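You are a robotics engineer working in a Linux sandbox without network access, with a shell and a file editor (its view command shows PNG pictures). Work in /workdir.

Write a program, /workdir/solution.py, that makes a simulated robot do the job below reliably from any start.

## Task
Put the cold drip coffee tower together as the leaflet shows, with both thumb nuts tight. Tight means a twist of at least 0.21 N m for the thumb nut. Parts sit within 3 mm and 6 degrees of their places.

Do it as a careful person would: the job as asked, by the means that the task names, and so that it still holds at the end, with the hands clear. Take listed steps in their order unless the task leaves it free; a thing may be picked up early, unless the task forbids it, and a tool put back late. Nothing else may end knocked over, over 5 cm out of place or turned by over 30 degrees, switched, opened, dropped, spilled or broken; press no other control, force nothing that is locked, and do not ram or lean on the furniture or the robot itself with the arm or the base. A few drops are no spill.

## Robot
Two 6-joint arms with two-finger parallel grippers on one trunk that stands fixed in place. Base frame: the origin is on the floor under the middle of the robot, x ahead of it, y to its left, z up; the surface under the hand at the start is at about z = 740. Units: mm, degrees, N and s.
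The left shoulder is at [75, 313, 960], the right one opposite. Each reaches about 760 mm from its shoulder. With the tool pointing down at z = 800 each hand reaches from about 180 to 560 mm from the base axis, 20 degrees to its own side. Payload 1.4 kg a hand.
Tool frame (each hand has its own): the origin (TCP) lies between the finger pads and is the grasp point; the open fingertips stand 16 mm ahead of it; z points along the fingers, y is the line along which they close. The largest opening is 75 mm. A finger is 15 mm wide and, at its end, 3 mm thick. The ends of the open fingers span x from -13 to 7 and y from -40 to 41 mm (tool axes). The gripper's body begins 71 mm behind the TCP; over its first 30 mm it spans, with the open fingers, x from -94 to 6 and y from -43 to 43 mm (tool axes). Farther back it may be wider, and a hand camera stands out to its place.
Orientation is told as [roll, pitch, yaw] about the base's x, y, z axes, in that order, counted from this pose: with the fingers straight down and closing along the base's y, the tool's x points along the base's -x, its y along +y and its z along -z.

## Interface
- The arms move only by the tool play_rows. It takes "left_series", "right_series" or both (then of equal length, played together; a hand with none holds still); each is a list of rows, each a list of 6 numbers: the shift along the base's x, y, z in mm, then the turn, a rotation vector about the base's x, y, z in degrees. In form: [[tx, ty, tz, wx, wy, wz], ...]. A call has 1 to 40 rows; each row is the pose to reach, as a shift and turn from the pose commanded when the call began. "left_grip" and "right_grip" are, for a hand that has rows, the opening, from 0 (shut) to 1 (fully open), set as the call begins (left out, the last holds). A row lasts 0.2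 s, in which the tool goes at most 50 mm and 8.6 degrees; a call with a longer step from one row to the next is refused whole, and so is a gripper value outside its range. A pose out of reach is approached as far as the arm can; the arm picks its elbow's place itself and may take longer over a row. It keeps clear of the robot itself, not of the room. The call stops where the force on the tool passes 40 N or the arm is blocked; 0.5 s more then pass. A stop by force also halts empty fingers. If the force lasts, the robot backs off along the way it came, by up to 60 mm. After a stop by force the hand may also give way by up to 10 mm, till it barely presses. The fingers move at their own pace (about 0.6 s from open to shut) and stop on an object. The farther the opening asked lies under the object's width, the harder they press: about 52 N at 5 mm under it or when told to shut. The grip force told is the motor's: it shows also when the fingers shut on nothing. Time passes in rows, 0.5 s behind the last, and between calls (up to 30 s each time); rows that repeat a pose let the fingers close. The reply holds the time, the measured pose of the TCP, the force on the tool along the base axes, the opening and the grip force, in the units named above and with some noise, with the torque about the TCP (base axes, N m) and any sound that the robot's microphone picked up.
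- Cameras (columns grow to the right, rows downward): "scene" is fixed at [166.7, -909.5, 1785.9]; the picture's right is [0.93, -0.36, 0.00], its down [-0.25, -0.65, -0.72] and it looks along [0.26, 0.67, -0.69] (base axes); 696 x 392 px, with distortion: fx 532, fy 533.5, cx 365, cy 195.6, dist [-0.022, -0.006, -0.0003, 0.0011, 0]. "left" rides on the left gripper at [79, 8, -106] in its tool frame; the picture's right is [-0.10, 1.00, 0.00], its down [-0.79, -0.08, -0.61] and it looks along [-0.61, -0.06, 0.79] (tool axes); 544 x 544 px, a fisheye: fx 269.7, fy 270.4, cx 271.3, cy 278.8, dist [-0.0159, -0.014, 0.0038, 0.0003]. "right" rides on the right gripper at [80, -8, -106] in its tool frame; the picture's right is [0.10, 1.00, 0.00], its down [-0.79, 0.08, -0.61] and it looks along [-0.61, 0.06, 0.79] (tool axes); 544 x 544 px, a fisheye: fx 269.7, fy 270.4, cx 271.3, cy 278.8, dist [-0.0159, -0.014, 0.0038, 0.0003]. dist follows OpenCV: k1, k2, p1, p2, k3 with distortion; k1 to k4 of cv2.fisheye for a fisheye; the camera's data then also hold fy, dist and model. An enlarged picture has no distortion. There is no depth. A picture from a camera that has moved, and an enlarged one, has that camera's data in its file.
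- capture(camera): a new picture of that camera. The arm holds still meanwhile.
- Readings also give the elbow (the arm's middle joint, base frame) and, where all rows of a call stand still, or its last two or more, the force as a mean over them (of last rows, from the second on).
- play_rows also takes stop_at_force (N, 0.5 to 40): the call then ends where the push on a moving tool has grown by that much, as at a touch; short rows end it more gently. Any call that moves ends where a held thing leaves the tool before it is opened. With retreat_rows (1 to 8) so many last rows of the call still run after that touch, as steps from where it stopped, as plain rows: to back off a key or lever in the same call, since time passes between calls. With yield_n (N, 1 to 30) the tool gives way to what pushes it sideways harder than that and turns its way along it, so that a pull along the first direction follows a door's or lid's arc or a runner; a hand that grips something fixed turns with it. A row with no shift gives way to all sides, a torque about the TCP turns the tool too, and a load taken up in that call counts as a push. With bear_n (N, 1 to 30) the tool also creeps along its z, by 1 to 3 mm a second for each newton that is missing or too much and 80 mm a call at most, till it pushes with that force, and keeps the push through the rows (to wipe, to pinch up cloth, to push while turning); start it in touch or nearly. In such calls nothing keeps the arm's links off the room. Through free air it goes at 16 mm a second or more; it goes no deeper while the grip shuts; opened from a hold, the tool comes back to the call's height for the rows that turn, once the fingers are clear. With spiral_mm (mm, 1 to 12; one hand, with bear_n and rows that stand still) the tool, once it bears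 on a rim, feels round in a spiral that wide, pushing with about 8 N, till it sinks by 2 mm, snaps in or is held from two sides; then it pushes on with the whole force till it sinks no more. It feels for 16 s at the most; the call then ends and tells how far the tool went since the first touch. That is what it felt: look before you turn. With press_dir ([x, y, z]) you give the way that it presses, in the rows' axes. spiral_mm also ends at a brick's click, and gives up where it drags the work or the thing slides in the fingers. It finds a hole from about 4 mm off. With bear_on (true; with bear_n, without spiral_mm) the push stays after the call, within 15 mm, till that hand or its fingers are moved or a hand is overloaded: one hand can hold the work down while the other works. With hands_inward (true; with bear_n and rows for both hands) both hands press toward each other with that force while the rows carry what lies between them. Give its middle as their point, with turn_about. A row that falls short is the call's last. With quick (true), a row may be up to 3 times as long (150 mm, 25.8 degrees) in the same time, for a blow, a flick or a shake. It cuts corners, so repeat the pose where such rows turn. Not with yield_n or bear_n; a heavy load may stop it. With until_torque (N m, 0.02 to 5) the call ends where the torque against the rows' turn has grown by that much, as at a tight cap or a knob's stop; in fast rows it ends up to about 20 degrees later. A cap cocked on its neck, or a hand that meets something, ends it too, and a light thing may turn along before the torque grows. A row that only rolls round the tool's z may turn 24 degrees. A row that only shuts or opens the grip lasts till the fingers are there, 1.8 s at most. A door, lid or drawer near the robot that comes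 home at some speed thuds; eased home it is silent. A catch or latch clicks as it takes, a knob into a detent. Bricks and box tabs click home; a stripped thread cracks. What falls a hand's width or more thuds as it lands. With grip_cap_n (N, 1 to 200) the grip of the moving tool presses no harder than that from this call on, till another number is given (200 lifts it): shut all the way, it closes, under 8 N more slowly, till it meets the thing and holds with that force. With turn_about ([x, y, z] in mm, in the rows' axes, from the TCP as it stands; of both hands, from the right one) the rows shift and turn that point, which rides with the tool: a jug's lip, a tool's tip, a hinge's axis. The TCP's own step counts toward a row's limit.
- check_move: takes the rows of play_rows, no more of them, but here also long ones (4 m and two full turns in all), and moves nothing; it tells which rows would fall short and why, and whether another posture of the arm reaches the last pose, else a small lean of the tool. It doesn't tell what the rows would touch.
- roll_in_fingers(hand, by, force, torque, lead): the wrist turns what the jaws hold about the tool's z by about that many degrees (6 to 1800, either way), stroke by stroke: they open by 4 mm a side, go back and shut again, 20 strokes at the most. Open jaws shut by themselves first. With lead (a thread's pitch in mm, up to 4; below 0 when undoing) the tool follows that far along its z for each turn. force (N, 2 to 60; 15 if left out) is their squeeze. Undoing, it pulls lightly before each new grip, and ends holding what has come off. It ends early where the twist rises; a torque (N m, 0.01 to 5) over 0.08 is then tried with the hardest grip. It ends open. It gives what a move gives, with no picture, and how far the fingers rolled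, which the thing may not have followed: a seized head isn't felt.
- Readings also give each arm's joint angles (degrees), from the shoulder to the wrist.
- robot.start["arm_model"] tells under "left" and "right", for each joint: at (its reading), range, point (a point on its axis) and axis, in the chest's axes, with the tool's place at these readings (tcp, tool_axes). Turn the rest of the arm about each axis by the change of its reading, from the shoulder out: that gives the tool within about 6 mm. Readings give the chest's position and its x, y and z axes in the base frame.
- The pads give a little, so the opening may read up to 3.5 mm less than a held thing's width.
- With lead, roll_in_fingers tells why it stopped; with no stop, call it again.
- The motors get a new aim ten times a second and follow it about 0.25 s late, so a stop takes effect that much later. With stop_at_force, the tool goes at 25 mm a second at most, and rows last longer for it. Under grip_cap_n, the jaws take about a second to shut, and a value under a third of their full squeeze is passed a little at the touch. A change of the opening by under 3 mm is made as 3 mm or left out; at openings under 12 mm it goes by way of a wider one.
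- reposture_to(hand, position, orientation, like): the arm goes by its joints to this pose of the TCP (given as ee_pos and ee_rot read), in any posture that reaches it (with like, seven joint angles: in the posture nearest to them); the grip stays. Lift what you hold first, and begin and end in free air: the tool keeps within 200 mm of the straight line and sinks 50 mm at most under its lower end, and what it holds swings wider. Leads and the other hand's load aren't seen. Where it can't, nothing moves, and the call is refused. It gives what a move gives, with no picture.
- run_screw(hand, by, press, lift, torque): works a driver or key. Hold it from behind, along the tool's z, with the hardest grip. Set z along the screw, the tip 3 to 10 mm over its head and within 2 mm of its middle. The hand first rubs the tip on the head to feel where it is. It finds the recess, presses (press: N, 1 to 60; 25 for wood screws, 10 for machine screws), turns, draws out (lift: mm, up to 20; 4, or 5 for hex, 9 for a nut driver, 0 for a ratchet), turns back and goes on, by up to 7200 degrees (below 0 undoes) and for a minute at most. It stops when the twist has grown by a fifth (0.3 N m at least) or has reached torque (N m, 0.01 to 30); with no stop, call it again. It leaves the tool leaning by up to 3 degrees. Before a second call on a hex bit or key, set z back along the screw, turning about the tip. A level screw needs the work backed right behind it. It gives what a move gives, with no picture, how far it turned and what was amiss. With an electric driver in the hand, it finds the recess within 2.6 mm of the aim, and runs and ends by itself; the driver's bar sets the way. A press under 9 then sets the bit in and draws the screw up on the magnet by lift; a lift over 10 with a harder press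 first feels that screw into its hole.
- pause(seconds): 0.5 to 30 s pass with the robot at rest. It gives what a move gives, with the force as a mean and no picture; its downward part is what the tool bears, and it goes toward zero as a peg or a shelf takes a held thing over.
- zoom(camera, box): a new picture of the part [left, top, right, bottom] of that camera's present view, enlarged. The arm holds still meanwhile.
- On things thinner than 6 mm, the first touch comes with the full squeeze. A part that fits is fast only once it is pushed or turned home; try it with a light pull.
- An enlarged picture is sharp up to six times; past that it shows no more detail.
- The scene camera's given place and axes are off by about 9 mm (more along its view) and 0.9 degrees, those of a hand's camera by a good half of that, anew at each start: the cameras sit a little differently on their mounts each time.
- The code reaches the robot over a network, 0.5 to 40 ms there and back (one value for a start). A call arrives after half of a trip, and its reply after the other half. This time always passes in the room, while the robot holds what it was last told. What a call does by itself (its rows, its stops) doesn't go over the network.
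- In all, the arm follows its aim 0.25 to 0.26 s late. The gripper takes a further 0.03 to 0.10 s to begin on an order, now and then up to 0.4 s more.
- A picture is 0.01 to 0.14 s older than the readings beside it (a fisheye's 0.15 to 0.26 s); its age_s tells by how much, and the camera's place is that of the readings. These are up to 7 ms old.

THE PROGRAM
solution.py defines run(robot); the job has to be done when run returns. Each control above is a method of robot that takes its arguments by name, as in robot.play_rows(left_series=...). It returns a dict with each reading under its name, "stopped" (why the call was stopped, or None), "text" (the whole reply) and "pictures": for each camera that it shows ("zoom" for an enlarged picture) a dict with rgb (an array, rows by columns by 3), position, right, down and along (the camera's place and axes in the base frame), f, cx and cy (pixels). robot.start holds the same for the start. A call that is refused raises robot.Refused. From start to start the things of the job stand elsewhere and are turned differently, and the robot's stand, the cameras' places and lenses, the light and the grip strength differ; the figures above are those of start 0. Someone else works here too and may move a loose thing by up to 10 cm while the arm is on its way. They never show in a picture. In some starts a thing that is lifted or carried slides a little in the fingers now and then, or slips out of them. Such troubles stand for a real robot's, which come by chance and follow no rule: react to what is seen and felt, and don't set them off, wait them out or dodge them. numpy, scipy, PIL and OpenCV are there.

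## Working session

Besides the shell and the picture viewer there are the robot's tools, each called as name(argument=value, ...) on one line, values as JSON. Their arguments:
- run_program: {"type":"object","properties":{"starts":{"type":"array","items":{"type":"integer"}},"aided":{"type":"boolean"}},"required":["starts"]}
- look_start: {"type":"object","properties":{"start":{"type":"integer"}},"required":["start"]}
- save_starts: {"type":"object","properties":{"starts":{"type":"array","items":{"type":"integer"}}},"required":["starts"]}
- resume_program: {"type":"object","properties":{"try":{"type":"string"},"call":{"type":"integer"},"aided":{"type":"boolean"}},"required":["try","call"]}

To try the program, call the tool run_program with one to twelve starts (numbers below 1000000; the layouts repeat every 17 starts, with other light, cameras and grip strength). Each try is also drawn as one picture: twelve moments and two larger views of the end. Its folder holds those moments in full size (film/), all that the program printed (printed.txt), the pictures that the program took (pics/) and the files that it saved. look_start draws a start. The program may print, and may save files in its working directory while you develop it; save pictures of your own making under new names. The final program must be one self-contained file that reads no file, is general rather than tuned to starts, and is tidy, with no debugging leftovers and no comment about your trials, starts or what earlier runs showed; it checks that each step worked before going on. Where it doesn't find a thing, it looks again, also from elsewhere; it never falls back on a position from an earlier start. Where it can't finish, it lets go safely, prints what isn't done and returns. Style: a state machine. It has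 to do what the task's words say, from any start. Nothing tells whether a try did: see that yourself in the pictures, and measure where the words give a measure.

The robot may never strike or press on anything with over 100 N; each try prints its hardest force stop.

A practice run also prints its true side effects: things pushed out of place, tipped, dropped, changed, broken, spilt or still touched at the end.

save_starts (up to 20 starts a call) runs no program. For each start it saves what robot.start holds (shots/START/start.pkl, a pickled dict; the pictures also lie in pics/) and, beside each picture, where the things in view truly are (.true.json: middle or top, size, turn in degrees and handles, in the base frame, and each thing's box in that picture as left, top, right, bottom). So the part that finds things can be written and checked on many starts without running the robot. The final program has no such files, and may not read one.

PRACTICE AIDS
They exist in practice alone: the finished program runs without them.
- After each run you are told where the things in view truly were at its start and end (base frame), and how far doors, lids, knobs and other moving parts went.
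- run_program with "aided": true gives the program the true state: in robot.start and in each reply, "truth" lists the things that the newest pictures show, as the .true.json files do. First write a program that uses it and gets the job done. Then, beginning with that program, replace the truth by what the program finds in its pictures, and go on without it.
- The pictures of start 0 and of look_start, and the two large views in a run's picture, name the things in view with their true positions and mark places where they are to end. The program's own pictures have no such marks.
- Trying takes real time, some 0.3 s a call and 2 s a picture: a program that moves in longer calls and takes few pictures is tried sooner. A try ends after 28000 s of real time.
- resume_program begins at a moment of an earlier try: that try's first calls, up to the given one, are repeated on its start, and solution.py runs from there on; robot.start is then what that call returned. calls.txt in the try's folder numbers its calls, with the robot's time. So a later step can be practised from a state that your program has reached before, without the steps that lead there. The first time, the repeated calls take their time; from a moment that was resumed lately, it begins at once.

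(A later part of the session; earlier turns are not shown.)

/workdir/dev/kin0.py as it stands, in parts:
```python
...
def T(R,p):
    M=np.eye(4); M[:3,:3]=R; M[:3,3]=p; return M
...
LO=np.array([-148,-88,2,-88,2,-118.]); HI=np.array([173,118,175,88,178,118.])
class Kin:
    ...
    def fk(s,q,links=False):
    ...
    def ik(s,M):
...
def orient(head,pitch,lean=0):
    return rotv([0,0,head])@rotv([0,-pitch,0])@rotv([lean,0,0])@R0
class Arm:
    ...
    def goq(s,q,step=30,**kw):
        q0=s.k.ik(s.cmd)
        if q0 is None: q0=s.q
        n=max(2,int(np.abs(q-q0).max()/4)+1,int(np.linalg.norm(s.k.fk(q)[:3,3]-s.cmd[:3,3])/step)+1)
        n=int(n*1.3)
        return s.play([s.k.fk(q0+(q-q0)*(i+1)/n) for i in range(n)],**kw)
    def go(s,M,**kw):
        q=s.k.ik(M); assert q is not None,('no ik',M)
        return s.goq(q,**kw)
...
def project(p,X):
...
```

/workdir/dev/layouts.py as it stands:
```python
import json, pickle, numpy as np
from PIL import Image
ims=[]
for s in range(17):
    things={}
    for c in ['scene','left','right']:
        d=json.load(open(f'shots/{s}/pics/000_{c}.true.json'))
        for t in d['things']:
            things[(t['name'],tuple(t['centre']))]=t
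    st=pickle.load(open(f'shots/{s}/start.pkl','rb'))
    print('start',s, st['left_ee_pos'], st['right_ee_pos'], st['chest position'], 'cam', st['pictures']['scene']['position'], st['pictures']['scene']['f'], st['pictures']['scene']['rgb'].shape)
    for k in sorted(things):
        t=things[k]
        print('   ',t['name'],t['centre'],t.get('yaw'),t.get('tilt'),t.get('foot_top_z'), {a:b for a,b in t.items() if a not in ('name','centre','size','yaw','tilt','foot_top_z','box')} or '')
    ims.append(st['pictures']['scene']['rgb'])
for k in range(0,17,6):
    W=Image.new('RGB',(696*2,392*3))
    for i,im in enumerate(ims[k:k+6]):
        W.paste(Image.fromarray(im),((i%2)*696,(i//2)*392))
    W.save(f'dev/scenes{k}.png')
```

run_program(starts=[13], aided=true)

```text
start 13: the program ran to its end; ended at 14 s after 22 calls; force stops 0; side effects: none; picture: runs/003_start13/film.png
truly, at the start (base frame, mm): dripper base middle [470.0, -62.0, 853.0], turned 83.0 degrees; pillar sleeve middle [397.0, 264.0, 791.0], turned -81.0 degrees; pillar sleeve middle [420.0, -370.0, 791.0], turned -90.0 degrees; dripper shelf middle [601.0, 226.0, 754.0], turned -79.0 degrees; pillar sleeve middle [408.0, 195.0, 791.0], turned -81.0 degrees; pillar sleeve middle [420.0, -300.0, 791.0], turned -90.0 degrees; dripper shelf middle [507.0, 211.0, 754.0], turned -82.0 degrees; small carafe middle [510.0, -235.0, 781.0], turned -90.0 degrees; filter cup middle [601.0, -392.0, 776.0], turned 25.0 degrees; coffee sieve middle [560.0, -300.0, 772.0], turned -90.0 degrees; dripper tank middle [620.0, -88.0, 768.0], turned 152.0 degrees; knobbed lid middle [518.0, -402.0, 763.0], turned 101.0 degrees; thumb nut middle [453.0, 126.0, 756.0], turned 144.0 degrees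; thumb nut middle [493.0, -295.0, 756.0], turned -34.0 degrees; dripper cup board middle [520.0, -300.0, 753.0], turned -90.0 degrees; dripper frame board middle [507.0, 211.0, 753.0], turned -81.0 degrees
truly, at the end (base frame, mm): dripper base middle [470.0, -62.0, 853.0], turned 83.0 degrees; pillar sleeve middle [420.0, -370.0, 791.0], turned -90.0 degrees; dripper shelf middle [601.0, 226.0, 754.0], turned -79.0 degrees; pillar sleeve middle [408.0, 195.0, 791.0], turned -81.0 degrees; pillar sleeve middle [420.0, -300.0, 791.0], turned -90.0 degrees; dripper shelf middle [507.0, 211.0, 754.0], turned -82.0 degrees; small carafe middle [510.0, -235.0, 781.0], turned -90.0 degrees; filter cup middle [601.0, -392.0, 776.0], turned 25.0 degrees; coffee sieve middle [560.0, -300.0, 772.0], turned -90.0 degrees; dripper tank middle [620.0, -88.0, 768.0], turned 152.0 degrees; knobbed lid middle [518.0, -402.0, 763.0], turned 101.0 degrees; thumb nut middle [453.0, 126.0, 756.0], turned 144.0 degrees; thumb nut middle [493.0, -295.0, 756.0], turned -34.0 degrees; dripper cup board middle [520.0, -300.0, 753.0], turned -90.0 degrees; dripper frame board middle [507.0, 211.0, 753.0], turned -81.0 degrees; leaflet middle [825.0, -145.0, 873.0], turned -86.0 degrees
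9, 0.1 ]), 'down': array([-0.38,  0.09,  0.92]), 'along': array([ 0.81, -0.44,  0.38]), 'f': 232.0, 'cx': 497.3, 'cy': 497.3, 'age_s': 0.189, 'rgb': (544, 544, 3)}
leaflet [143, 79, 254, 190] 0.54 {'position': array([ 480.6,  148.5, 1013.6]), 'right': array([0.44, 0.89, 0.1 ]), 'down': array([-0.38,  0.09,  0.92]), 'along': array([ 0.81, -0.44,  0.38]), 'f': 766.3, 'cx': 556.9, 'cy': 805.9, 'age_s': 0.199, 'rgb': (544, 544, 3)}
leaflet [118, 23, 231, 136] 0.54 {'position': array([ 480.6,  148.5, 1013.6]), 'right': array([0.44, 0.89, 0.1 ]), 'down': array([-0.38,  0.09,  0.92]), 'along': array([ 0.81, -0.44,  0.38]), 'f': 275.2, 'cx': 590.0, 'cy': 590.0, 'age_s': 0.176, 'rgb': (544, 544, 3)}
tank [54, 0, 171, 61] 0.59 {'position': array([ 480.6,  148.5, 1013.6]), 'right': array([0.44, 0.89, 0.1 ]), 'down': array([-0.38,  0.09,  0.92]), 'along': array([ 0.81, -0.44,  0.38]), 'f': 337.8, 'cx': 724.3, 'cy': 724.3, 'age_s': 0.196, 'rgb': (544, 544, 3)}
2.5488829612731934 t: 14.0
left_ee_pos: [400.2, 129.8, 1040.4]
left_ee_rot: [-0.1, -50.1, -49.7]
left_force: [0.9, -1.4, 0.0]
left_moment: [-0.02, -0.06, 0.03]
left_opening: 74.9
left_gripper_force: 0.0
left_joint angles: [18.8, -7.2, 0.0, 108.6, 32.9, 66.7, -21.0]
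left_elbow: [47.0, 304.2, 1222.1]
right_ee_pos: [448.9, -318.8, 959.0]
right_ee_rot: [0.0, -34.6, -0.1]
right_force: [1.0, 0.3, -0.7]
right_moment: [0.02, 0.01, 0.0]
right_opening: 74.9
right_gripper_force: 0.1
right_joint angles: [-3.3, 4.4, 0.0, 108.8, 32.2, 88.2, -2.6]
right_elbow: [100.2, -302.0, 1222.9]
left joints allow a turn about the tool's z of: [100.0, -140.0]
chest position: [-0.1, 0.1, 960.0]
chest axes: [[1.0, 0.0, 0.0], [0.0, 1.0, 0.0], [0.0, 0.0, 1.0]]
base [86, 16, 352, 282] 0.67 {'position': array([ 320.1,  234.1, 1048.1]), 'right': array([0.8 , 0.59, 0.07]), 'down': array([-0.04, -0.08,  1.  ]), 'along': array([ 0.6 , -0.8 , -0.04]), 'f': 205.0, 'cx': 439.4, 'cy': 439.4, 'age_s': 0.189, 'rgb': (544, 544, 3)}
rodtip [215, 161, 298, 244] 0.62 {'position': array([ 320.1,  234.1, 1048.1]), 'right': array([0.8 , 0.59, 0.07]), 'down': array([-0.04, -0.08,  1.  ]), 'along': array([ 0.6 , -0.8 , -0.04]), 'f': 1572.2, 'cx': 367.0, 'cy': 747.5, 'age_s': 0.176, 'rgb': (544, 544, 3)}
ring [177, 57, 263, 143] 0.53 {'position': array([ 320.1,  234.1, 1048.1]), 'right': array([0.8 , 0.59, 0.07]), 'down': array([-0.04, -0.08,  1.  ]), 'along': array([ 0.6 , -0.8 , -0.04]), 'f': 861.5, 'cx': 503.8, 'cy': 1019.8, 'age_s': 0.186, 'rgb': (544, 544, 3)}
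```

```bash
cd /workdir; ls runs/*13/ runs/*13/pics | head -80; cut -c1-400 runs/*13/printed.txt | head -90; cat runs/*13/calls.txt
```

```text
runs/003_start13/:
calls.txt
film
film.png
log.pkl
pics
printed.txt
solution.py

runs/003_start13/pics:
000_left.json
000_left.png
000_right.json
000_right.png
000_scene.json
000_scene.png
002_right.json
002_right.png
003_zoom.json
003_zoom.png
004_zoom.json
004_zoom.png
005_zoom.json
005_zoom.png
006_zoom.json
006_zoom.png
007_zoom.json
007_zoom.png
010_left.json
010_left.png
011_zoom.json
011_zoom.png
012_zoom.json
012_zoom.png
013_zoom.json
013_zoom.png
014_zoom.json
014_zoom.png
015_zoom.json
015_zoom.png
016_zoom.json
016_zoom.png
017_zoom.json
017_zoom.png
018_zoom.json
018_zoom.png
020_left.json
020_left.png
021_zoom.json
021_zoom.png
022_zoom.json
022_zoom.png
023_zoom.json
023_zoom.png
2.9750351905822754 dict_keys(['stopped', 'text', 't', 'left_ee_pos', 'left_ee_rot', 'left_force', 'left_moment', 'left_opening', 'left_gripper_force', 'left_joint angles', 'left_elbow', 'right_ee_pos', 'right_ee_rot', 'right_force', 'right_moment', 'right_opening', 'right_gripper_force', 'right_joint angles', 'right_elbow', "right joints allow a turn about the tool's z of", 'chest position', 'ches
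left_ee_pos: [252.6, 469.5, 1018.6]
left_ee_rot: [0.8, -0.1, -0.1]
left_force: [0.0, 0.0, 0.9]
left_moment: [0.0, 0.0, -0.02]
left_opening: 74.9
left_gripper_force: 0.1
left_joint angles: [-35.2, 4.1, 0.0, 91.5, 83.8, 90.6, -35.4]
left_elbow: [92.0, 321.9, 1222.9]
right_ee_pos: [449.0, -318.8, 958.9]
right_ee_rot: [0.1, -34.6, -0.2]
right_force: [-1.0, 0.2, 0.2]
right_moment: [0.02, 0.02, -0.01]
right_opening: 74.9
right_gripper_force: 0.1
right_joint angles: [-3.3, 4.5, 0.0, 108.7, 32.2, 88.2, -2.5]
right_elbow: [100.9, -302.0, 1222.8]
right joints allow a turn about the tool's z of: [120.0, -120.0]
chest position: [-0.1, 0.1, 960.0]
chest axes: [[1.0, 0.0, 0.0], [0.0, 1.0, 0.0], [0.0, 0.0, 1.0]] dict_keys([])
1.212723970413208 dict_keys(['stopped', 'text', 'taken', 'truth', 'pictures']) taken
filter cup [166, 126, 263, 222] 0.6 {'position': array([ 323.9, -327.5, 1001.5]), 'right': array([-0.08,  1.  , -0.05]), 'down': array([0.3 , 0.07, 0.95]), 'along': array([ 0.95,  0.06, -0.3 ]), 'f': 1154.7, 'cx': 563.0, 'cy': 790.3, 'age_s': 0.178, 'rgb': (544, 544, 3)}
knobbed lid [146, 65, 257, 175] 0.54 {'position': array([ 323.9, -327.6, 1001.5]), 'right': array([-0.08,  1.  , -0.05]), 'down': array([0.3 , 0.07, 0.95]), 'along': array([ 0.95,  0.06, -0.3 ]), 'f': 707.5, 'cx': 535.8, 'cy': 830.7, 'age_s': 0.188, 'rgb': (544, 544, 3)}
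coffee sieve [236, 102, 342, 208] 0.57 {'position': array([ 323.9, -327.6, 1001.5]), 'right': array([-0.08,  1.  , -0.05]), 'down': array([0.3 , 0.07, 0.95]), 'along': array([ 0.95,  0.06, -0.3 ]), 'f': 1020.4, 'cx': 187.8, 'cy': 817.8, 'age_s': 0.198, 'rgb': (544, 544, 3)}
small carafe [297, 82, 413, 198] 0.55 {'position': array([ 323.9, -327.6, 1001.5]), 'right': array([-0.08,  1.  , -0.05]), 'down': array([0.3 , 0.07, 0.95]), 'along': array([ 0.95,  0.06, -0.3 ]), 'f': 727.2, 'cx': -41.7, 'cy': 768.7, 'age_s': 0.185, 'rgb': (544, 544, 3)}
nut [266, 69, 338, 141] 0.54 {'position': array([ 323.9, -327.6, 1001.5]), 'right': array([-0.08,  1.  , -0.05]), 'down': array([0.3 , 0.07, 0.95]), 'along': array([ 0.95,  0.06, -0.3 ]), 'f': 1146.3, 'cx': 96.8, 'cy': 1188.6, 'age_s': 0.195, 'rgb': (544, 544, 3)}
5.183352470397949 t: 10.6
left_ee_pos: [589.2, 91.5, 1061.9]
left_ee_rot: [0.2, -74.9, -25.0]
left_force: [3.5, -0.7, 1.4]
left_moment: [-0.04, 0.11, -0.02]
left_opening: 74.9
left_gripper_force: 0.1
left_joint angles: [20.3, 17.7, 0.0, 96.2, -8.8, 85.7, -1.2]
left_elbow: [153.8, 265.0, 1211.0]
right_ee_pos: [448.9, -318.8, 959.0]
right_ee_rot: [0.0, -34.6, -0.1]
right_force: [1.6, 0.6, 0.1]
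right_moment: [0.01, -0.01, 0.0]
right_opening: 74.9
right_gripper_force: 0.1
right_joint angles: [-3.3, 4.4, 0.0, 108.8, 32.2, 88.2, -2.6]
right_elbow: [100.2, -302.0, 1222.9]
left joints allow a turn about the tool's z of: [110.0, -120.0]
chest position: [-0.1, 0.1, 960.0]
chest axes: [[1.0, 0.0, 0.0], [0.0, 1.0, 0.0], [0.0, 0.0, 1.0]]
leaflet [55, 0, 419, 263] 0.67 {'position': array([ 480.6,  148.4, 1013.6]), 'right': array([0.44, 0.89, 0.1 ]), 'down': array([-0.38,  0.09,  0.92]), 'along': array([ 0.81, -0.44,  0.38]), 'f': 126.8, 'cx': 271.8, 'cy': 271.8, 'age_s': 0.173, 'rgb': (544, 544, 3)}
leaflet [269, 37, 411, 179] 0.72 {'position': array([ 480.6,  148.4, 1013.6]), 'right': array([0.44, 0.89, 0.1 ]), 'down': array([-0.38,  0.09,  0.92]), 'along': array([ 0.81, -0.44,  0.38]), 'f': 462.6, 'cx': 65.2, 'cy': 723.1, 'age_s': 0.183, 'rgb': (544, 544, 3)}
leaflet [248, 0, 393, 105] 0.72 {'position': array([ 480.6,  148.4, 1013.6]), 'right': array([0.44, 0.89, 0.1 ]), 'down': array([-0.38,  0.09,  0.92]), 'along': array([ 0.81, -0.44,  0.38]), 'f': 236.9, 'cx': 35.7, 'cy': 507.9, 'age_s': 0.193, 'rgb': (544, 544, 3)}
leaflet [196, 55, 325, 184] 0.57 {'position': array([ 480.6,  148.4, 1013.6]), 'right': array([0.44, 0.89, 0.1 ]), 'down': array([-0.38,  0.09,  0.92]), 'along': array([ 0.81, -0.44,  0.38]), 'f': 676.0, 'cx': 312.2, 'cy': 791.8, 'age_s': 0.179, 'rgb': (544, 544, 3)}
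leaflet [170, 0, 302, 119] 0.6 {'position': array([ 480.6,  148.5, 1013.6]), 'right': array([0.44, 0.89, 0.1 ]), 'down': array([-0.38,  0.09,  0.92]), 'along': array([ 0.81, -0.44,  0.38]), 'f': 232.0, 'cx': 497.3, 'cy': 497.3, 'age_s': 0.189, 'rgb': (544, 544, 3)}
leaflet [143, 79, 254, 190] 0.54 {'position': array([ 480.6,  148.5, 1013.6]), 'right': array([0.44, 0.89, 0.1 ]), 'down': array([-0.38,  0.09,  0.92]), 'along': array([ 0.81, -0.44,  0.38]), 'f': 766.3, 'cx': 556.9, 'cy': 805.9, 'age_s': 0.199, 'rgb': (544, 544, 3)}
leaflet [118, 23, 231, 136] 0.54 {'position': array([ 480.6,  148.5, 1013.6]), 'right': array([0.44, 0.89, 0.1 ]), 'down': array([-0.38,  0.09,  0.92]), 'along': array([ 0.81, -0.44,  0.38]), 'f': 275.2, 'cx': 590.0, 'cy': 590.0, 'age_s': 0.176, 'rgb': (544, 544, 3)}
tank [54, 0, 171, 61] 0.59 {'position': array([ 480.6,  148.5, 1013.6]), 'right': array([0.44, 0.89, 0.1 ]), 'down': array([-0.38,  0.09,  0.92]), 'along': array([ 0.81, -0.44,  0.38]), 'f': 337.8, 'cx': 724.3, 'cy': 724.3, 'age_s': 0.196, 'rgb': (544, 544, 3)}
2.5488829612731934 t: 14.0
left_ee_pos: [400.2, 129.8, 1040.4]
left_ee_rot: [-0.1, -50.1, -49.7]
left_force: [0.9, -1.4, 0.0]
left_moment: [-0.02, -0.06, 0.03]
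left_opening: 74.9
left_gripper_force: 0.0
left_joint angles: [18.8, -7.2, 0.0, 108.6, 32.9, 66.7, -21.0]
left_elbow: [47.0, 304.2, 1222.1]
right_ee_pos: [448.9, -318.8, 959.0]
right_ee_rot: [0.0, -34.6, -0.1]
right_force: [1.0, 0.3, -0.7]
right_moment: [0.02, 0.01, 0.0]
right_opening: 74.9
right_gripper_force: 0.1
right_joint angles: [-3.3, 4.4, 0.0, 108.8, 32.2, 88.2, -2.6]
right_elbow: [100.2, -302.0, 1222.9]
left joints allow a turn about the tool's z of: [100.0, -140.0]
chest position: [-0.1, 0.1, 960.0]
chest axes: [[1.0, 0.0, 0.0], [0.0, 1.0, 0.0], [0.0, 0.0, 1.0]]
base [86, 16, 352, 282] 0.67 {'position': array([ 320.1,  234.1, 1048.1]), 'right': array([0.8 , 0.59, 0.07]), 'down': array([-0.04, -0.08,  1.  ]), 'along': array([ 0.6 , -0.8 , -0.04]), 'f': 205.0, 'cx': 439.4, 'cy': 439.4, 'age_s': 0.189, 'rgb': (544, 544, 3)}
rodtip [215, 161, 298, 244] 0.62 {'position': array([ 320.1,  234.1, 1048.1]), 'right': array([0.8 , 0.59, 0.07]), 'down': array([-0.04, -0.08,  1.  ]), 'along': array([ 0.6 , -0.8 , -0.04]), 'f': 1572.2, 'cx': 367.0, 'cy': 747.5, 'age_s': 0.176, 'rgb': (544, 544, 3)}
ring [177, 57, 263, 143] 0.53 {'position': array([ 320.1,  234.1, 1048.1]), 'right': array([0.8 , 0.59, 0.07]), 'down': array([-0.04, -0.08,  1.  ]), 'along': array([ 0.6 , -0.8 , -0.04]), 'f': 861.5, 'cx': 503.8, 'cy': 1019.8, 'age_s': 0.186, 'rgb': (544, 544, 3)}
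1 3.8 s play_rows
2 3.8 s capture
3 3.8 s zoom
4 3.8 s zoom
5 3.8 s zoom
6 3.8 s zoom
7 3.8 s zoom
8 10.6 s play_rows
9 10.6 s capture
10 10.6 s zoom
11 10.6 s zoom
12 10.6 s zoom
13 10.6 s zoom
14 10.6 s zoom
15 10.6 s zoom
16 10.7 s zoom
17 10.7 s zoom
18 14.0 s play_rows
19 14.0 s capture
20 14.0 s zoom
21 14.0 s zoom
22 14.0 s zoom
```

```bash
cd /workdir && cat > dev/mont.py <<'EOF'
import sys
from PIL import Image
out=sys.argv[1]; cols=int(sys.argv[2]); size=int(sys.argv[3]); fs=sys.argv[4:]
ims=[]
for f in fs:
    im=Image.open(f).convert('RGB')
    if im.size==(544,544): im=im.rotate(180)
    s=size/max(im.size); ims.append(im.resize((int(im.size[0]*s),int(im.size[1]*s)),Image.LANCZOS))
h=max(i.size[1] for i in ims)
W=Image.new('RGB',(size*cols,h*((len(ims)+cols-1)//cols)))
for i,im in enumerate(ims): W.paste(im,((i%cols)*size,(i//cols)*h))
W.save(out)
EOF
P=runs/003_start13/pics; python3 dev/mont.py dev/m.png 3 544 $P/002_right.png $P/00[3-7]_zoom.png; python3 dev/mont.py dev/m2.png 3 544 $P/010_left.png $P/012_zoom.png $P/014_zoom.png $P/020_left.png $P/022_zoom.png $P/023_zoom.png
```

```text
(no output)
```

View /workdir/dev/m.png

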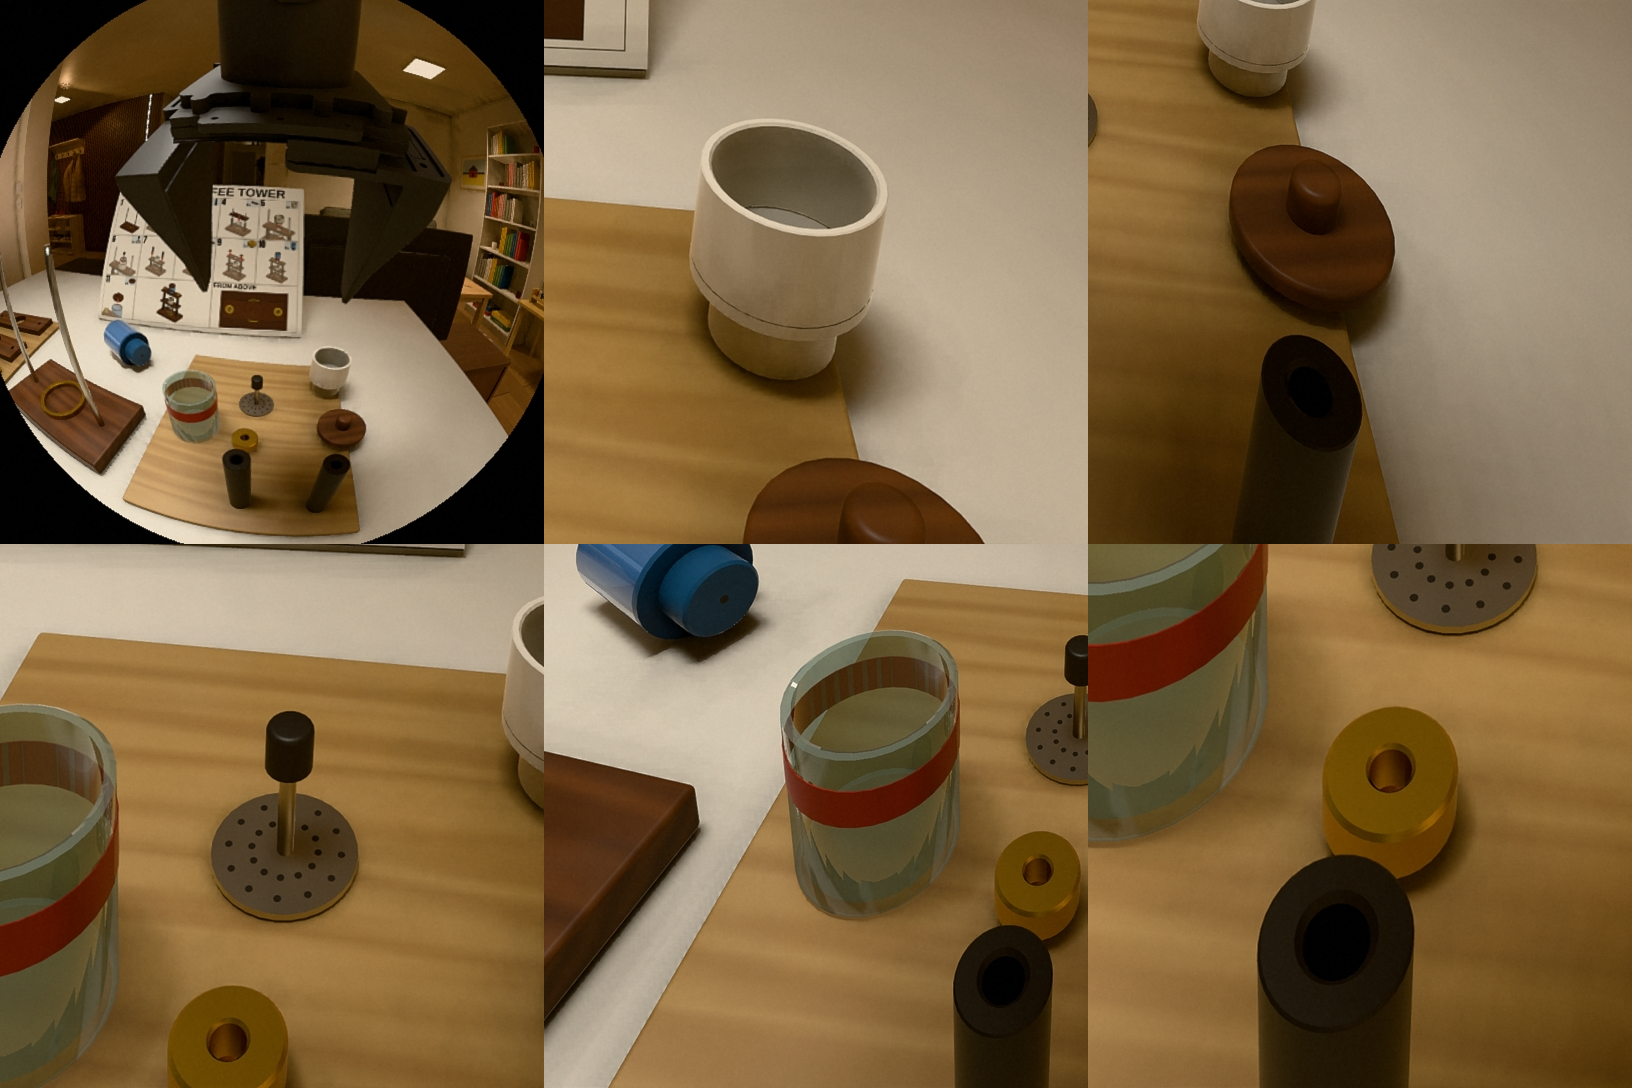

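View /workdir/dev/m2.png

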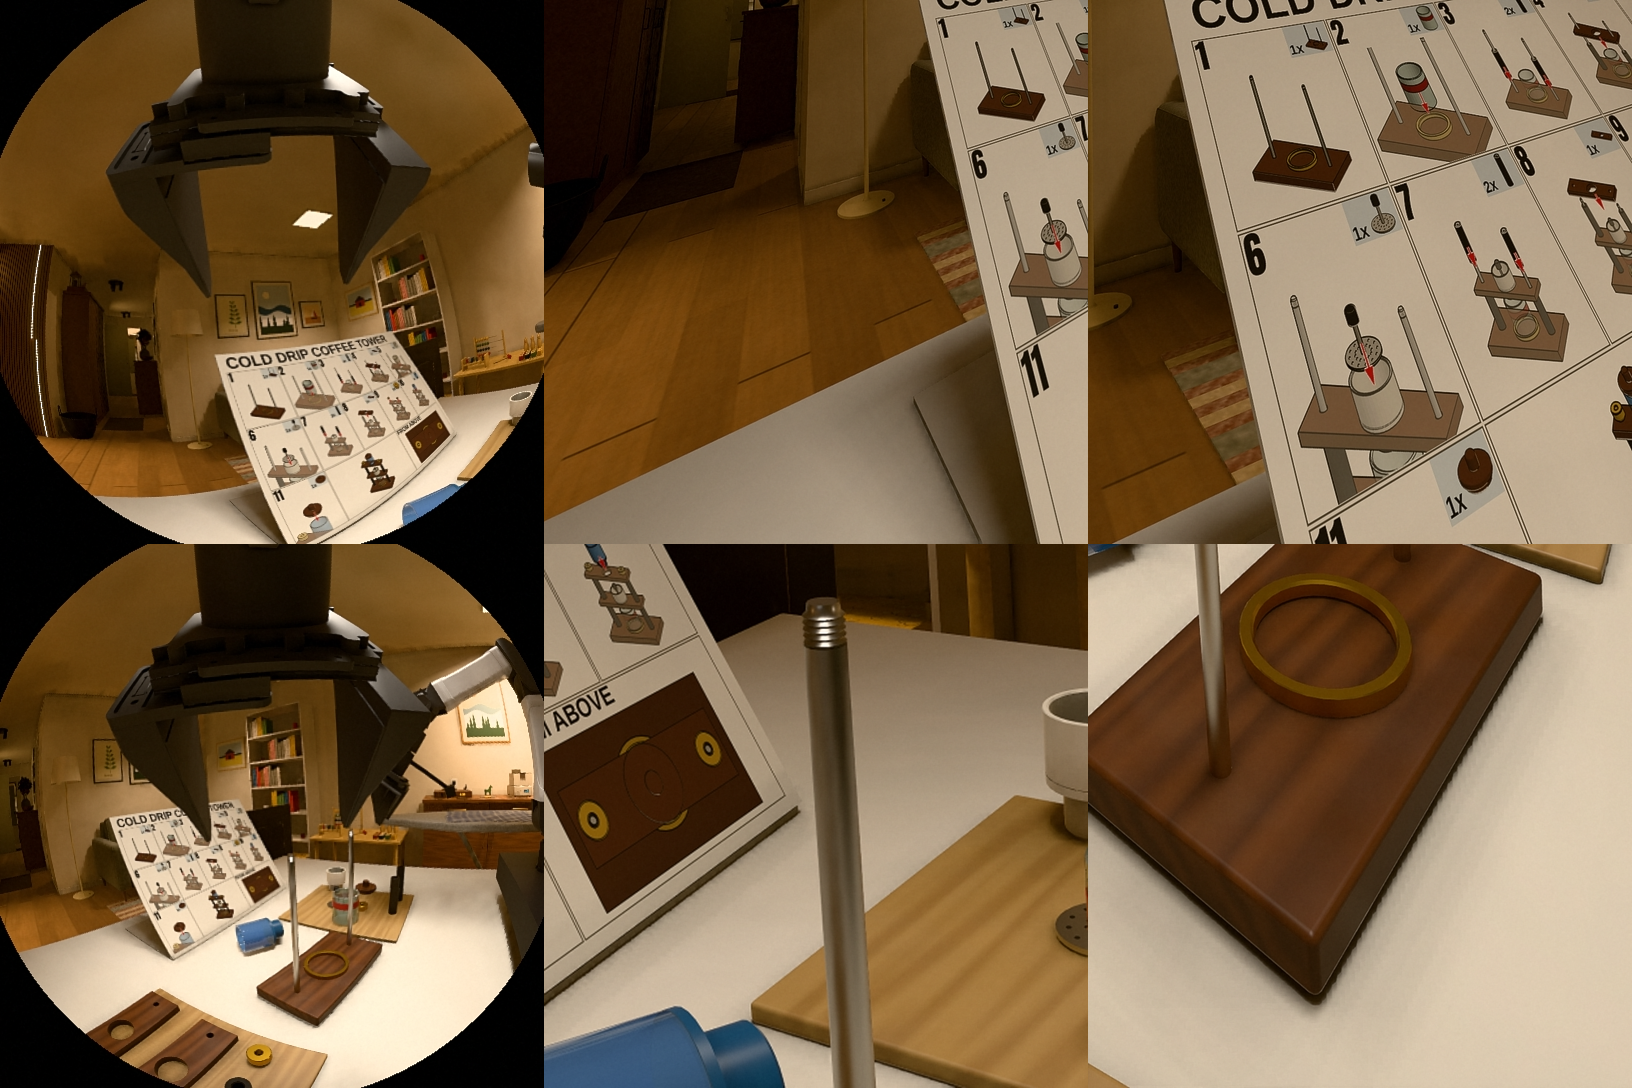

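```bash
cd /workdir
cp dev/kin0.py solution.py && cat >> solution.py <<'EOF'
LOG=[]
def zoom_at(robot,cam,p,X,half):
    u=project(p,X)[0]; d=np.linalg.norm(np.array(X)-p['position']); h=max(half/d*p['f'],30)
    H,W=p['rgb'].shape[:2]
    box=[int(np.clip(u[0]-h,0,W)),int(np.clip(u[1]-h,0,H)),int(np.clip(u[0]+h,0,W)),int(np.clip(u[1]+h,0,H))]
    try: return robot.zoom(camera=cam,box=box)['pictures']['zoom']
    except robot.Refused as e: return
def run(robot):
    A={h:Arm(robot,h) for h in ['left','right']}
    tr={}
    for t in robot.start['truth']: tr.setdefault(t['name'],[]).append(t['centre'])
    B=np.array(tr['dripper base'][0]); rng=np.random.default_rng(int(robot.start['pictures']['scene']['position'][0]**2))
    park={h:T(orient(a.k.sg*40,10),[250,480*a.k.sg,980]) for h,a in A.items()}
    for h,a in A.items(): a.go(park[h])
    for h,a in A.items():
        sg=a.k.sg; n=0
        while n<30:
            p=np.array([rng.uniform(200,420),sg*rng.uniform(0,380),rng.uniform(880,1080)])
            hd=np.degrees(np.arctan2(B[1]-p[1],B[0]-p[0]))+rng.uniform(-25,25)
            M=T(orient(hd,rng.uniform(10,70),rng.uniform(-25,25)),p); q=a.k.ik(M)
            if q is None or (q<LO+5).any() or (q>HI-5).any(): continue
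            cam=M@np.array([79,0,-106,1.]); al=M[:3,:3]@[-0.61,0,0.79]; dn=M[:3,:3]@[-0.79,0,-0.61]
            ok=True
            for X in [B+[0,0,-110],B+[0,0,100]]:
                v=X-cam[:3]; v/=np.linalg.norm(v)
                ok&=v@al>0.7 and v@dn<0.15
            if not ok: continue
            q0=a.k.ik(a.cmd)
            for s in np.linspace(0,1,12)[1:]:
                F=a.k.fk(q0+(q-q0)*s)
                for c in [[0,40,16],[0,-40,16],[-100,45,-70],[-100,-45,-70],[95,0,-106]]:
                    X=(F@np.r_[c,1.])[:3]
                    if X[2]<870 or (X[2]<1005 and np.hypot(*(X-B)[:2])<125) or (X[0]<190 and X[2]<960) or X[0]<140: ok=False
            if not ok: continue
            r=a.goq(q); n+=1
            pic=robot.capture(camera=h)['pictures'][h]
            LOG.append(dict(hand=h,qcmd=q,q0=q0,q=a.q,pose=a.pose,force=a.force,pics=[pic]))
            if n%5==0:
                for nm,cs in tr.items():
                    if 'board' in nm or 'base' in nm or 'towel' in nm: continue
                    for c in cs:
                        v=c-pic['position']; d=np.linalg.norm(v); v/=d
                        if v@pic['along']>0.72 and v@pic['down']<0 and d<420:
                            z=zoom_at(robot,h,pic,c,130 if 'shelf' in nm else 70)
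                            if z is not None: LOG[-1]['pics'].append(z)
        a.go(T(orient(sg*0,10),[250,300*sg,1020])); a.go(park[h])
    pickle.dump(dict(log=LOG,truth=robot.start['truth']),open('log.pkl','wb'))
EOF
```

```text
(no output)
```

run_program(starts=[13,30,4], aided=true)

```text
start 13: the program ran to its end; ended at 257 s after 138 calls; force stops 0; side effects: none; picture: runs/004_start13/film.png
truly, at the start (base frame, mm): dripper base middle [470.0, -62.0, 853.0], turned 83.0 degrees; pillar sleeve middle [397.0, 264.0, 791.0], turned -81.0 degrees; pillar sleeve middle [420.0, -370.0, 791.0], turned -90.0 degrees; dripper shelf middle [601.0, 226.0, 754.0], turned -79.0 degrees; pillar sleeve middle [408.0, 195.0, 791.0], turned -81.0 degrees; pillar sleeve middle [420.0, -300.0, 791.0], turned -90.0 degrees; dripper shelf middle [507.0, 211.0, 754.0], turned -82.0 degrees; small carafe middle [510.0, -235.0, 781.0], turned -90.0 degrees; filter cup middle [601.0, -392.0, 776.0], turned 25.0 degrees; coffee sieve middle [560.0, -300.0, 772.0], turned -90.0 degrees; dripper tank middle [620.0, -88.0, 768.0], turned 152.0 degrees; knobbed lid middle [518.0, -402.0, 763.0], turned 101.0 degrees; thumb nut middle [453.0, 126.0, 756.0], turned 144.0 degrees; thumb nut middle [493.0, -295.0, 756.0], turned -34.0 degrees; dripper cup board middle [520.0, -300.0, 753.0], turned -90.0 degrees; dripper frame board middle [507.0, 211.0, 753.0], turned -81.0 degrees
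truly, at the end (base frame, mm): dripper base middle [470.0, -62.0, 853.0], turned 83.0 degrees; pillar sleeve middle [397.0, 264.0, 791.0], turned -81.0 degrees; pillar sleeve middle [420.0, -370.0, 791.0], turned -90.0 degrees; dripper shelf middle [601.0, 226.0, 754.0], turned -79.0 degrees; pillar sleeve middle [408.0, 195.0, 791.0], turned -81.0 degrees; pillar sleeve middle [420.0, -300.0, 791.0], turned -90.0 degrees; dripper shelf middle [507.0, 211.0, 754.0], turned -82.0 degrees; small carafe middle [510.0, -235.0, 781.0], turned -90.0 degrees; filter cup middle [601.0, -392.0, 776.0], turned 25.0 degrees; coffee sieve middle [560.0, -300.0, 772.0], turned -90.0 degrees; dripper tank middle [620.0, -88.0, 768.0], turned 152.0 degrees; knobbed lid middle [518.0, -402.0, 763.0], turned 101.0 degrees; thumb nut middle [453.0, 126.0, 756.0], turned 144.0 degrees; thumb nut middle [493.0, -295.0, 756.0], turned -34.0 degrees; dripper cup board middle [520.0, -300.0, 753.0], turned -90.0 degrees; dripper frame board middle [507.0, 211.0, 753.0], turned -81.0 degrees

start 30: the program ran to its end; ended at 287 s after 133 calls; force stops 0; side effects: none; picture: runs/004_start30/film.png
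truly, at the start (base frame, mm): dripper base middle [470.0, -62.0, 853.0], turned 83.0 degrees; pillar sleeve middle [397.0, 264.0, 791.0], turned -81.0 degrees; pillar sleeve middle [420.0, -370.0, 791.0], turned -90.0 degrees; dripper shelf middle [601.0, 226.0, 754.0], turned -79.0 degrees; pillar sleeve middle [408.0, 195.0, 791.0], turned -81.0 degrees; pillar sleeve middle [420.0, -300.0, 791.0], turned -90.0 degrees; dripper shelf middle [507.0, 211.0, 754.0], turned -82.0 degrees; small carafe middle [510.0, -235.0, 781.0], turned -90.0 degrees; filter cup middle [601.0, -392.0, 776.0], turned 25.0 degrees; coffee sieve middle [560.0, -300.0, 772.0], turned -90.0 degrees; dripper tank middle [620.0, -88.0, 768.0], turned 152.0 degrees; knobbed lid middle [518.0, -402.0, 763.0], turned 101.0 degrees; thumb nut middle [453.0, 126.0, 756.0], turned 144.0 degrees; thumb nut middle [493.0, -295.0, 756.0], turned -34.0 degrees; dripper frame board middle [507.0, 211.0, 753.0], turned -81.0 degrees; dripper cup board middle [520.0, -300.0, 753.0], turned -90.0 degrees
truly, at the end (base frame, mm): dripper base middle [470.0, -62.0, 853.0], turned 83.0 degrees; pillar sleeve middle [397.0, 264.0, 791.0], turned -81.0 degrees; pillar sleeve middle [420.0, -370.0, 791.0], turned -90.0 degrees; dripper shelf middle [601.0, 226.0, 754.0], turned -79.0 degrees; pillar sleeve middle [408.0, 195.0, 791.0], turned -81.0 degrees; pillar sleeve middle [420.0, -300.0, 791.0], turned -90.0 degrees; dripper shelf middle [507.0, 211.0, 754.0], turned -82.0 degrees; small carafe middle [510.0, -235.0, 781.0], turned -90.0 degrees; filter cup middle [601.0, -392.0, 776.0], turned 25.0 degrees; coffee sieve middle [560.0, -300.0, 772.0], turned -90.0 degrees; dripper tank middle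 [620.0, -88.0, 768.0], turned 152.0 degrees; knobbed lid middle [518.0, -402.0, 763.0], turned 101.0 degrees; thumb nut middle [453.0, 126.0, 756.0], turned 144.0 degrees; thumb nut middle [493.0, -295.0, 756.0], turned -34.0 degrees; dripper cup board middle [520.0, -300.0, 753.0], turned -90.0 degrees; dripper frame board middle [507.0, 211.0, 753.0], turned -81.0 degrees

start 4: the program ran to its end; ended at 315 s after 137 calls; force stops 0; side effects: none; picture: runs/004_start4/film.png
truly, at the start (base frame, mm): dripper base middle [499.0, 115.0, 853.0], turned -15.0 degrees; pillar sleeve middle [408.0, 393.0, 791.0], turned -79.0 degrees; pillar sleeve middle [428.0, -243.0, 791.0], turned -90.0 degrees; dripper shelf middle [613.0, 362.0, 754.0], turned -77.0 degrees; pillar sleeve middle [421.0, 324.0, 791.0], turned -79.0 degrees; pillar sleeve middle [428.0, -173.0, 791.0], turned -90.0 degrees; dripper shelf middle [520.0, 343.0, 754.0], turned -80.0 degrees; small carafe middle [508.0, -80.0, 781.0], turned -72.0 degrees; filter cup middle [649.0, -219.0, 776.0], turned -162.0 degrees; coffee sieve middle [568.0, -173.0, 772.0], turned -90.0 degrees; dripper tank middle [648.0, -97.0, 789.0], turned -31.0 degrees; knobbed lid middle [498.0, -274.0, 763.0], turned 75.0 degrees; thumb nut middle [388.0, 259.0, 751.0], turned 151.0 degrees; thumb nut middle [372.0, -27.0, 748.0], turned -120.0 degrees; dripper frame board middle [520.0, 343.0, 753.0], turned -79.0 degrees; dripper cup board middle [528.0, -173.0, 753.0], turned -90.0 degrees
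truly, at the end (base frame, mm): dripper base middle [499.0, 115.0, 853.0], turned -15.0 degrees; pillar sleeve middle [408.0, 393.0, 791.0], turned -79.0 degrees; pillar sleeve middle [428.0, -243.0, 791.0], turned -90.0 degrees; dripper shelf middle [613.0, 362.0, 754.0], turned -77.0 degrees; pillar sleeve middle [421.0, 324.0, 791.0], turned -79.0 degrees; pillar sleeve middle [428.0, -173.0, 791.0], turned -90.0 degrees; dripper shelf middle [520.0, 343.0, 754.0], turned -80.0 degrees; small carafe middle [508.0, -80.0, 781.0], turned -72.0 degrees; filter cup middle [649.0, -219.0, 776.0], turned -162.0 degrees; coffee sieve middle [568.0, -173.0, 772.0], turned -90.0 degrees; dripper tank middle [648.0, -97.0, 789.0], turned -31.0 degrees; knobbed lid middle [498.0, -274.0, 763.0], turned 75.0 degrees; thumb nut middle [388.0, 259.0, 751.0], turned 151.0 degrees; thumb nut middle [372.0, -27.0, 748.0], turned -120.0 degrees; tea towel middle [102.0, -750.0, 880.0], its own corners [[-113.0, -592.0, 880.0], [-116.0, -892.0, 881.0], [307.0, -901.0, 880.0], [310.0, -601.0, 880.0]], 100% lying open; dripper frame board middle [520.0, 343.0, 753.0], turned -79.0 degrees
```

```bash
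cd /workdir; ls runs; tail -n1 runs/*/calls.txt
```

```text
002_start0
003_start13
004_start13
004_start30
004_start4
==> runs/002_start0/calls.txt <==
7 0.2 s zoom

==> runs/003_start13/calls.txt <==
22 14.0 s zoom

==> runs/004_start13/calls.txt <==
138 257.0 s play_rows

==> runs/004_start30/calls.txt <==
133 286.6 s play_rows

==> runs/004_start4/calls.txt <==
137 314.6 s play_rows
```

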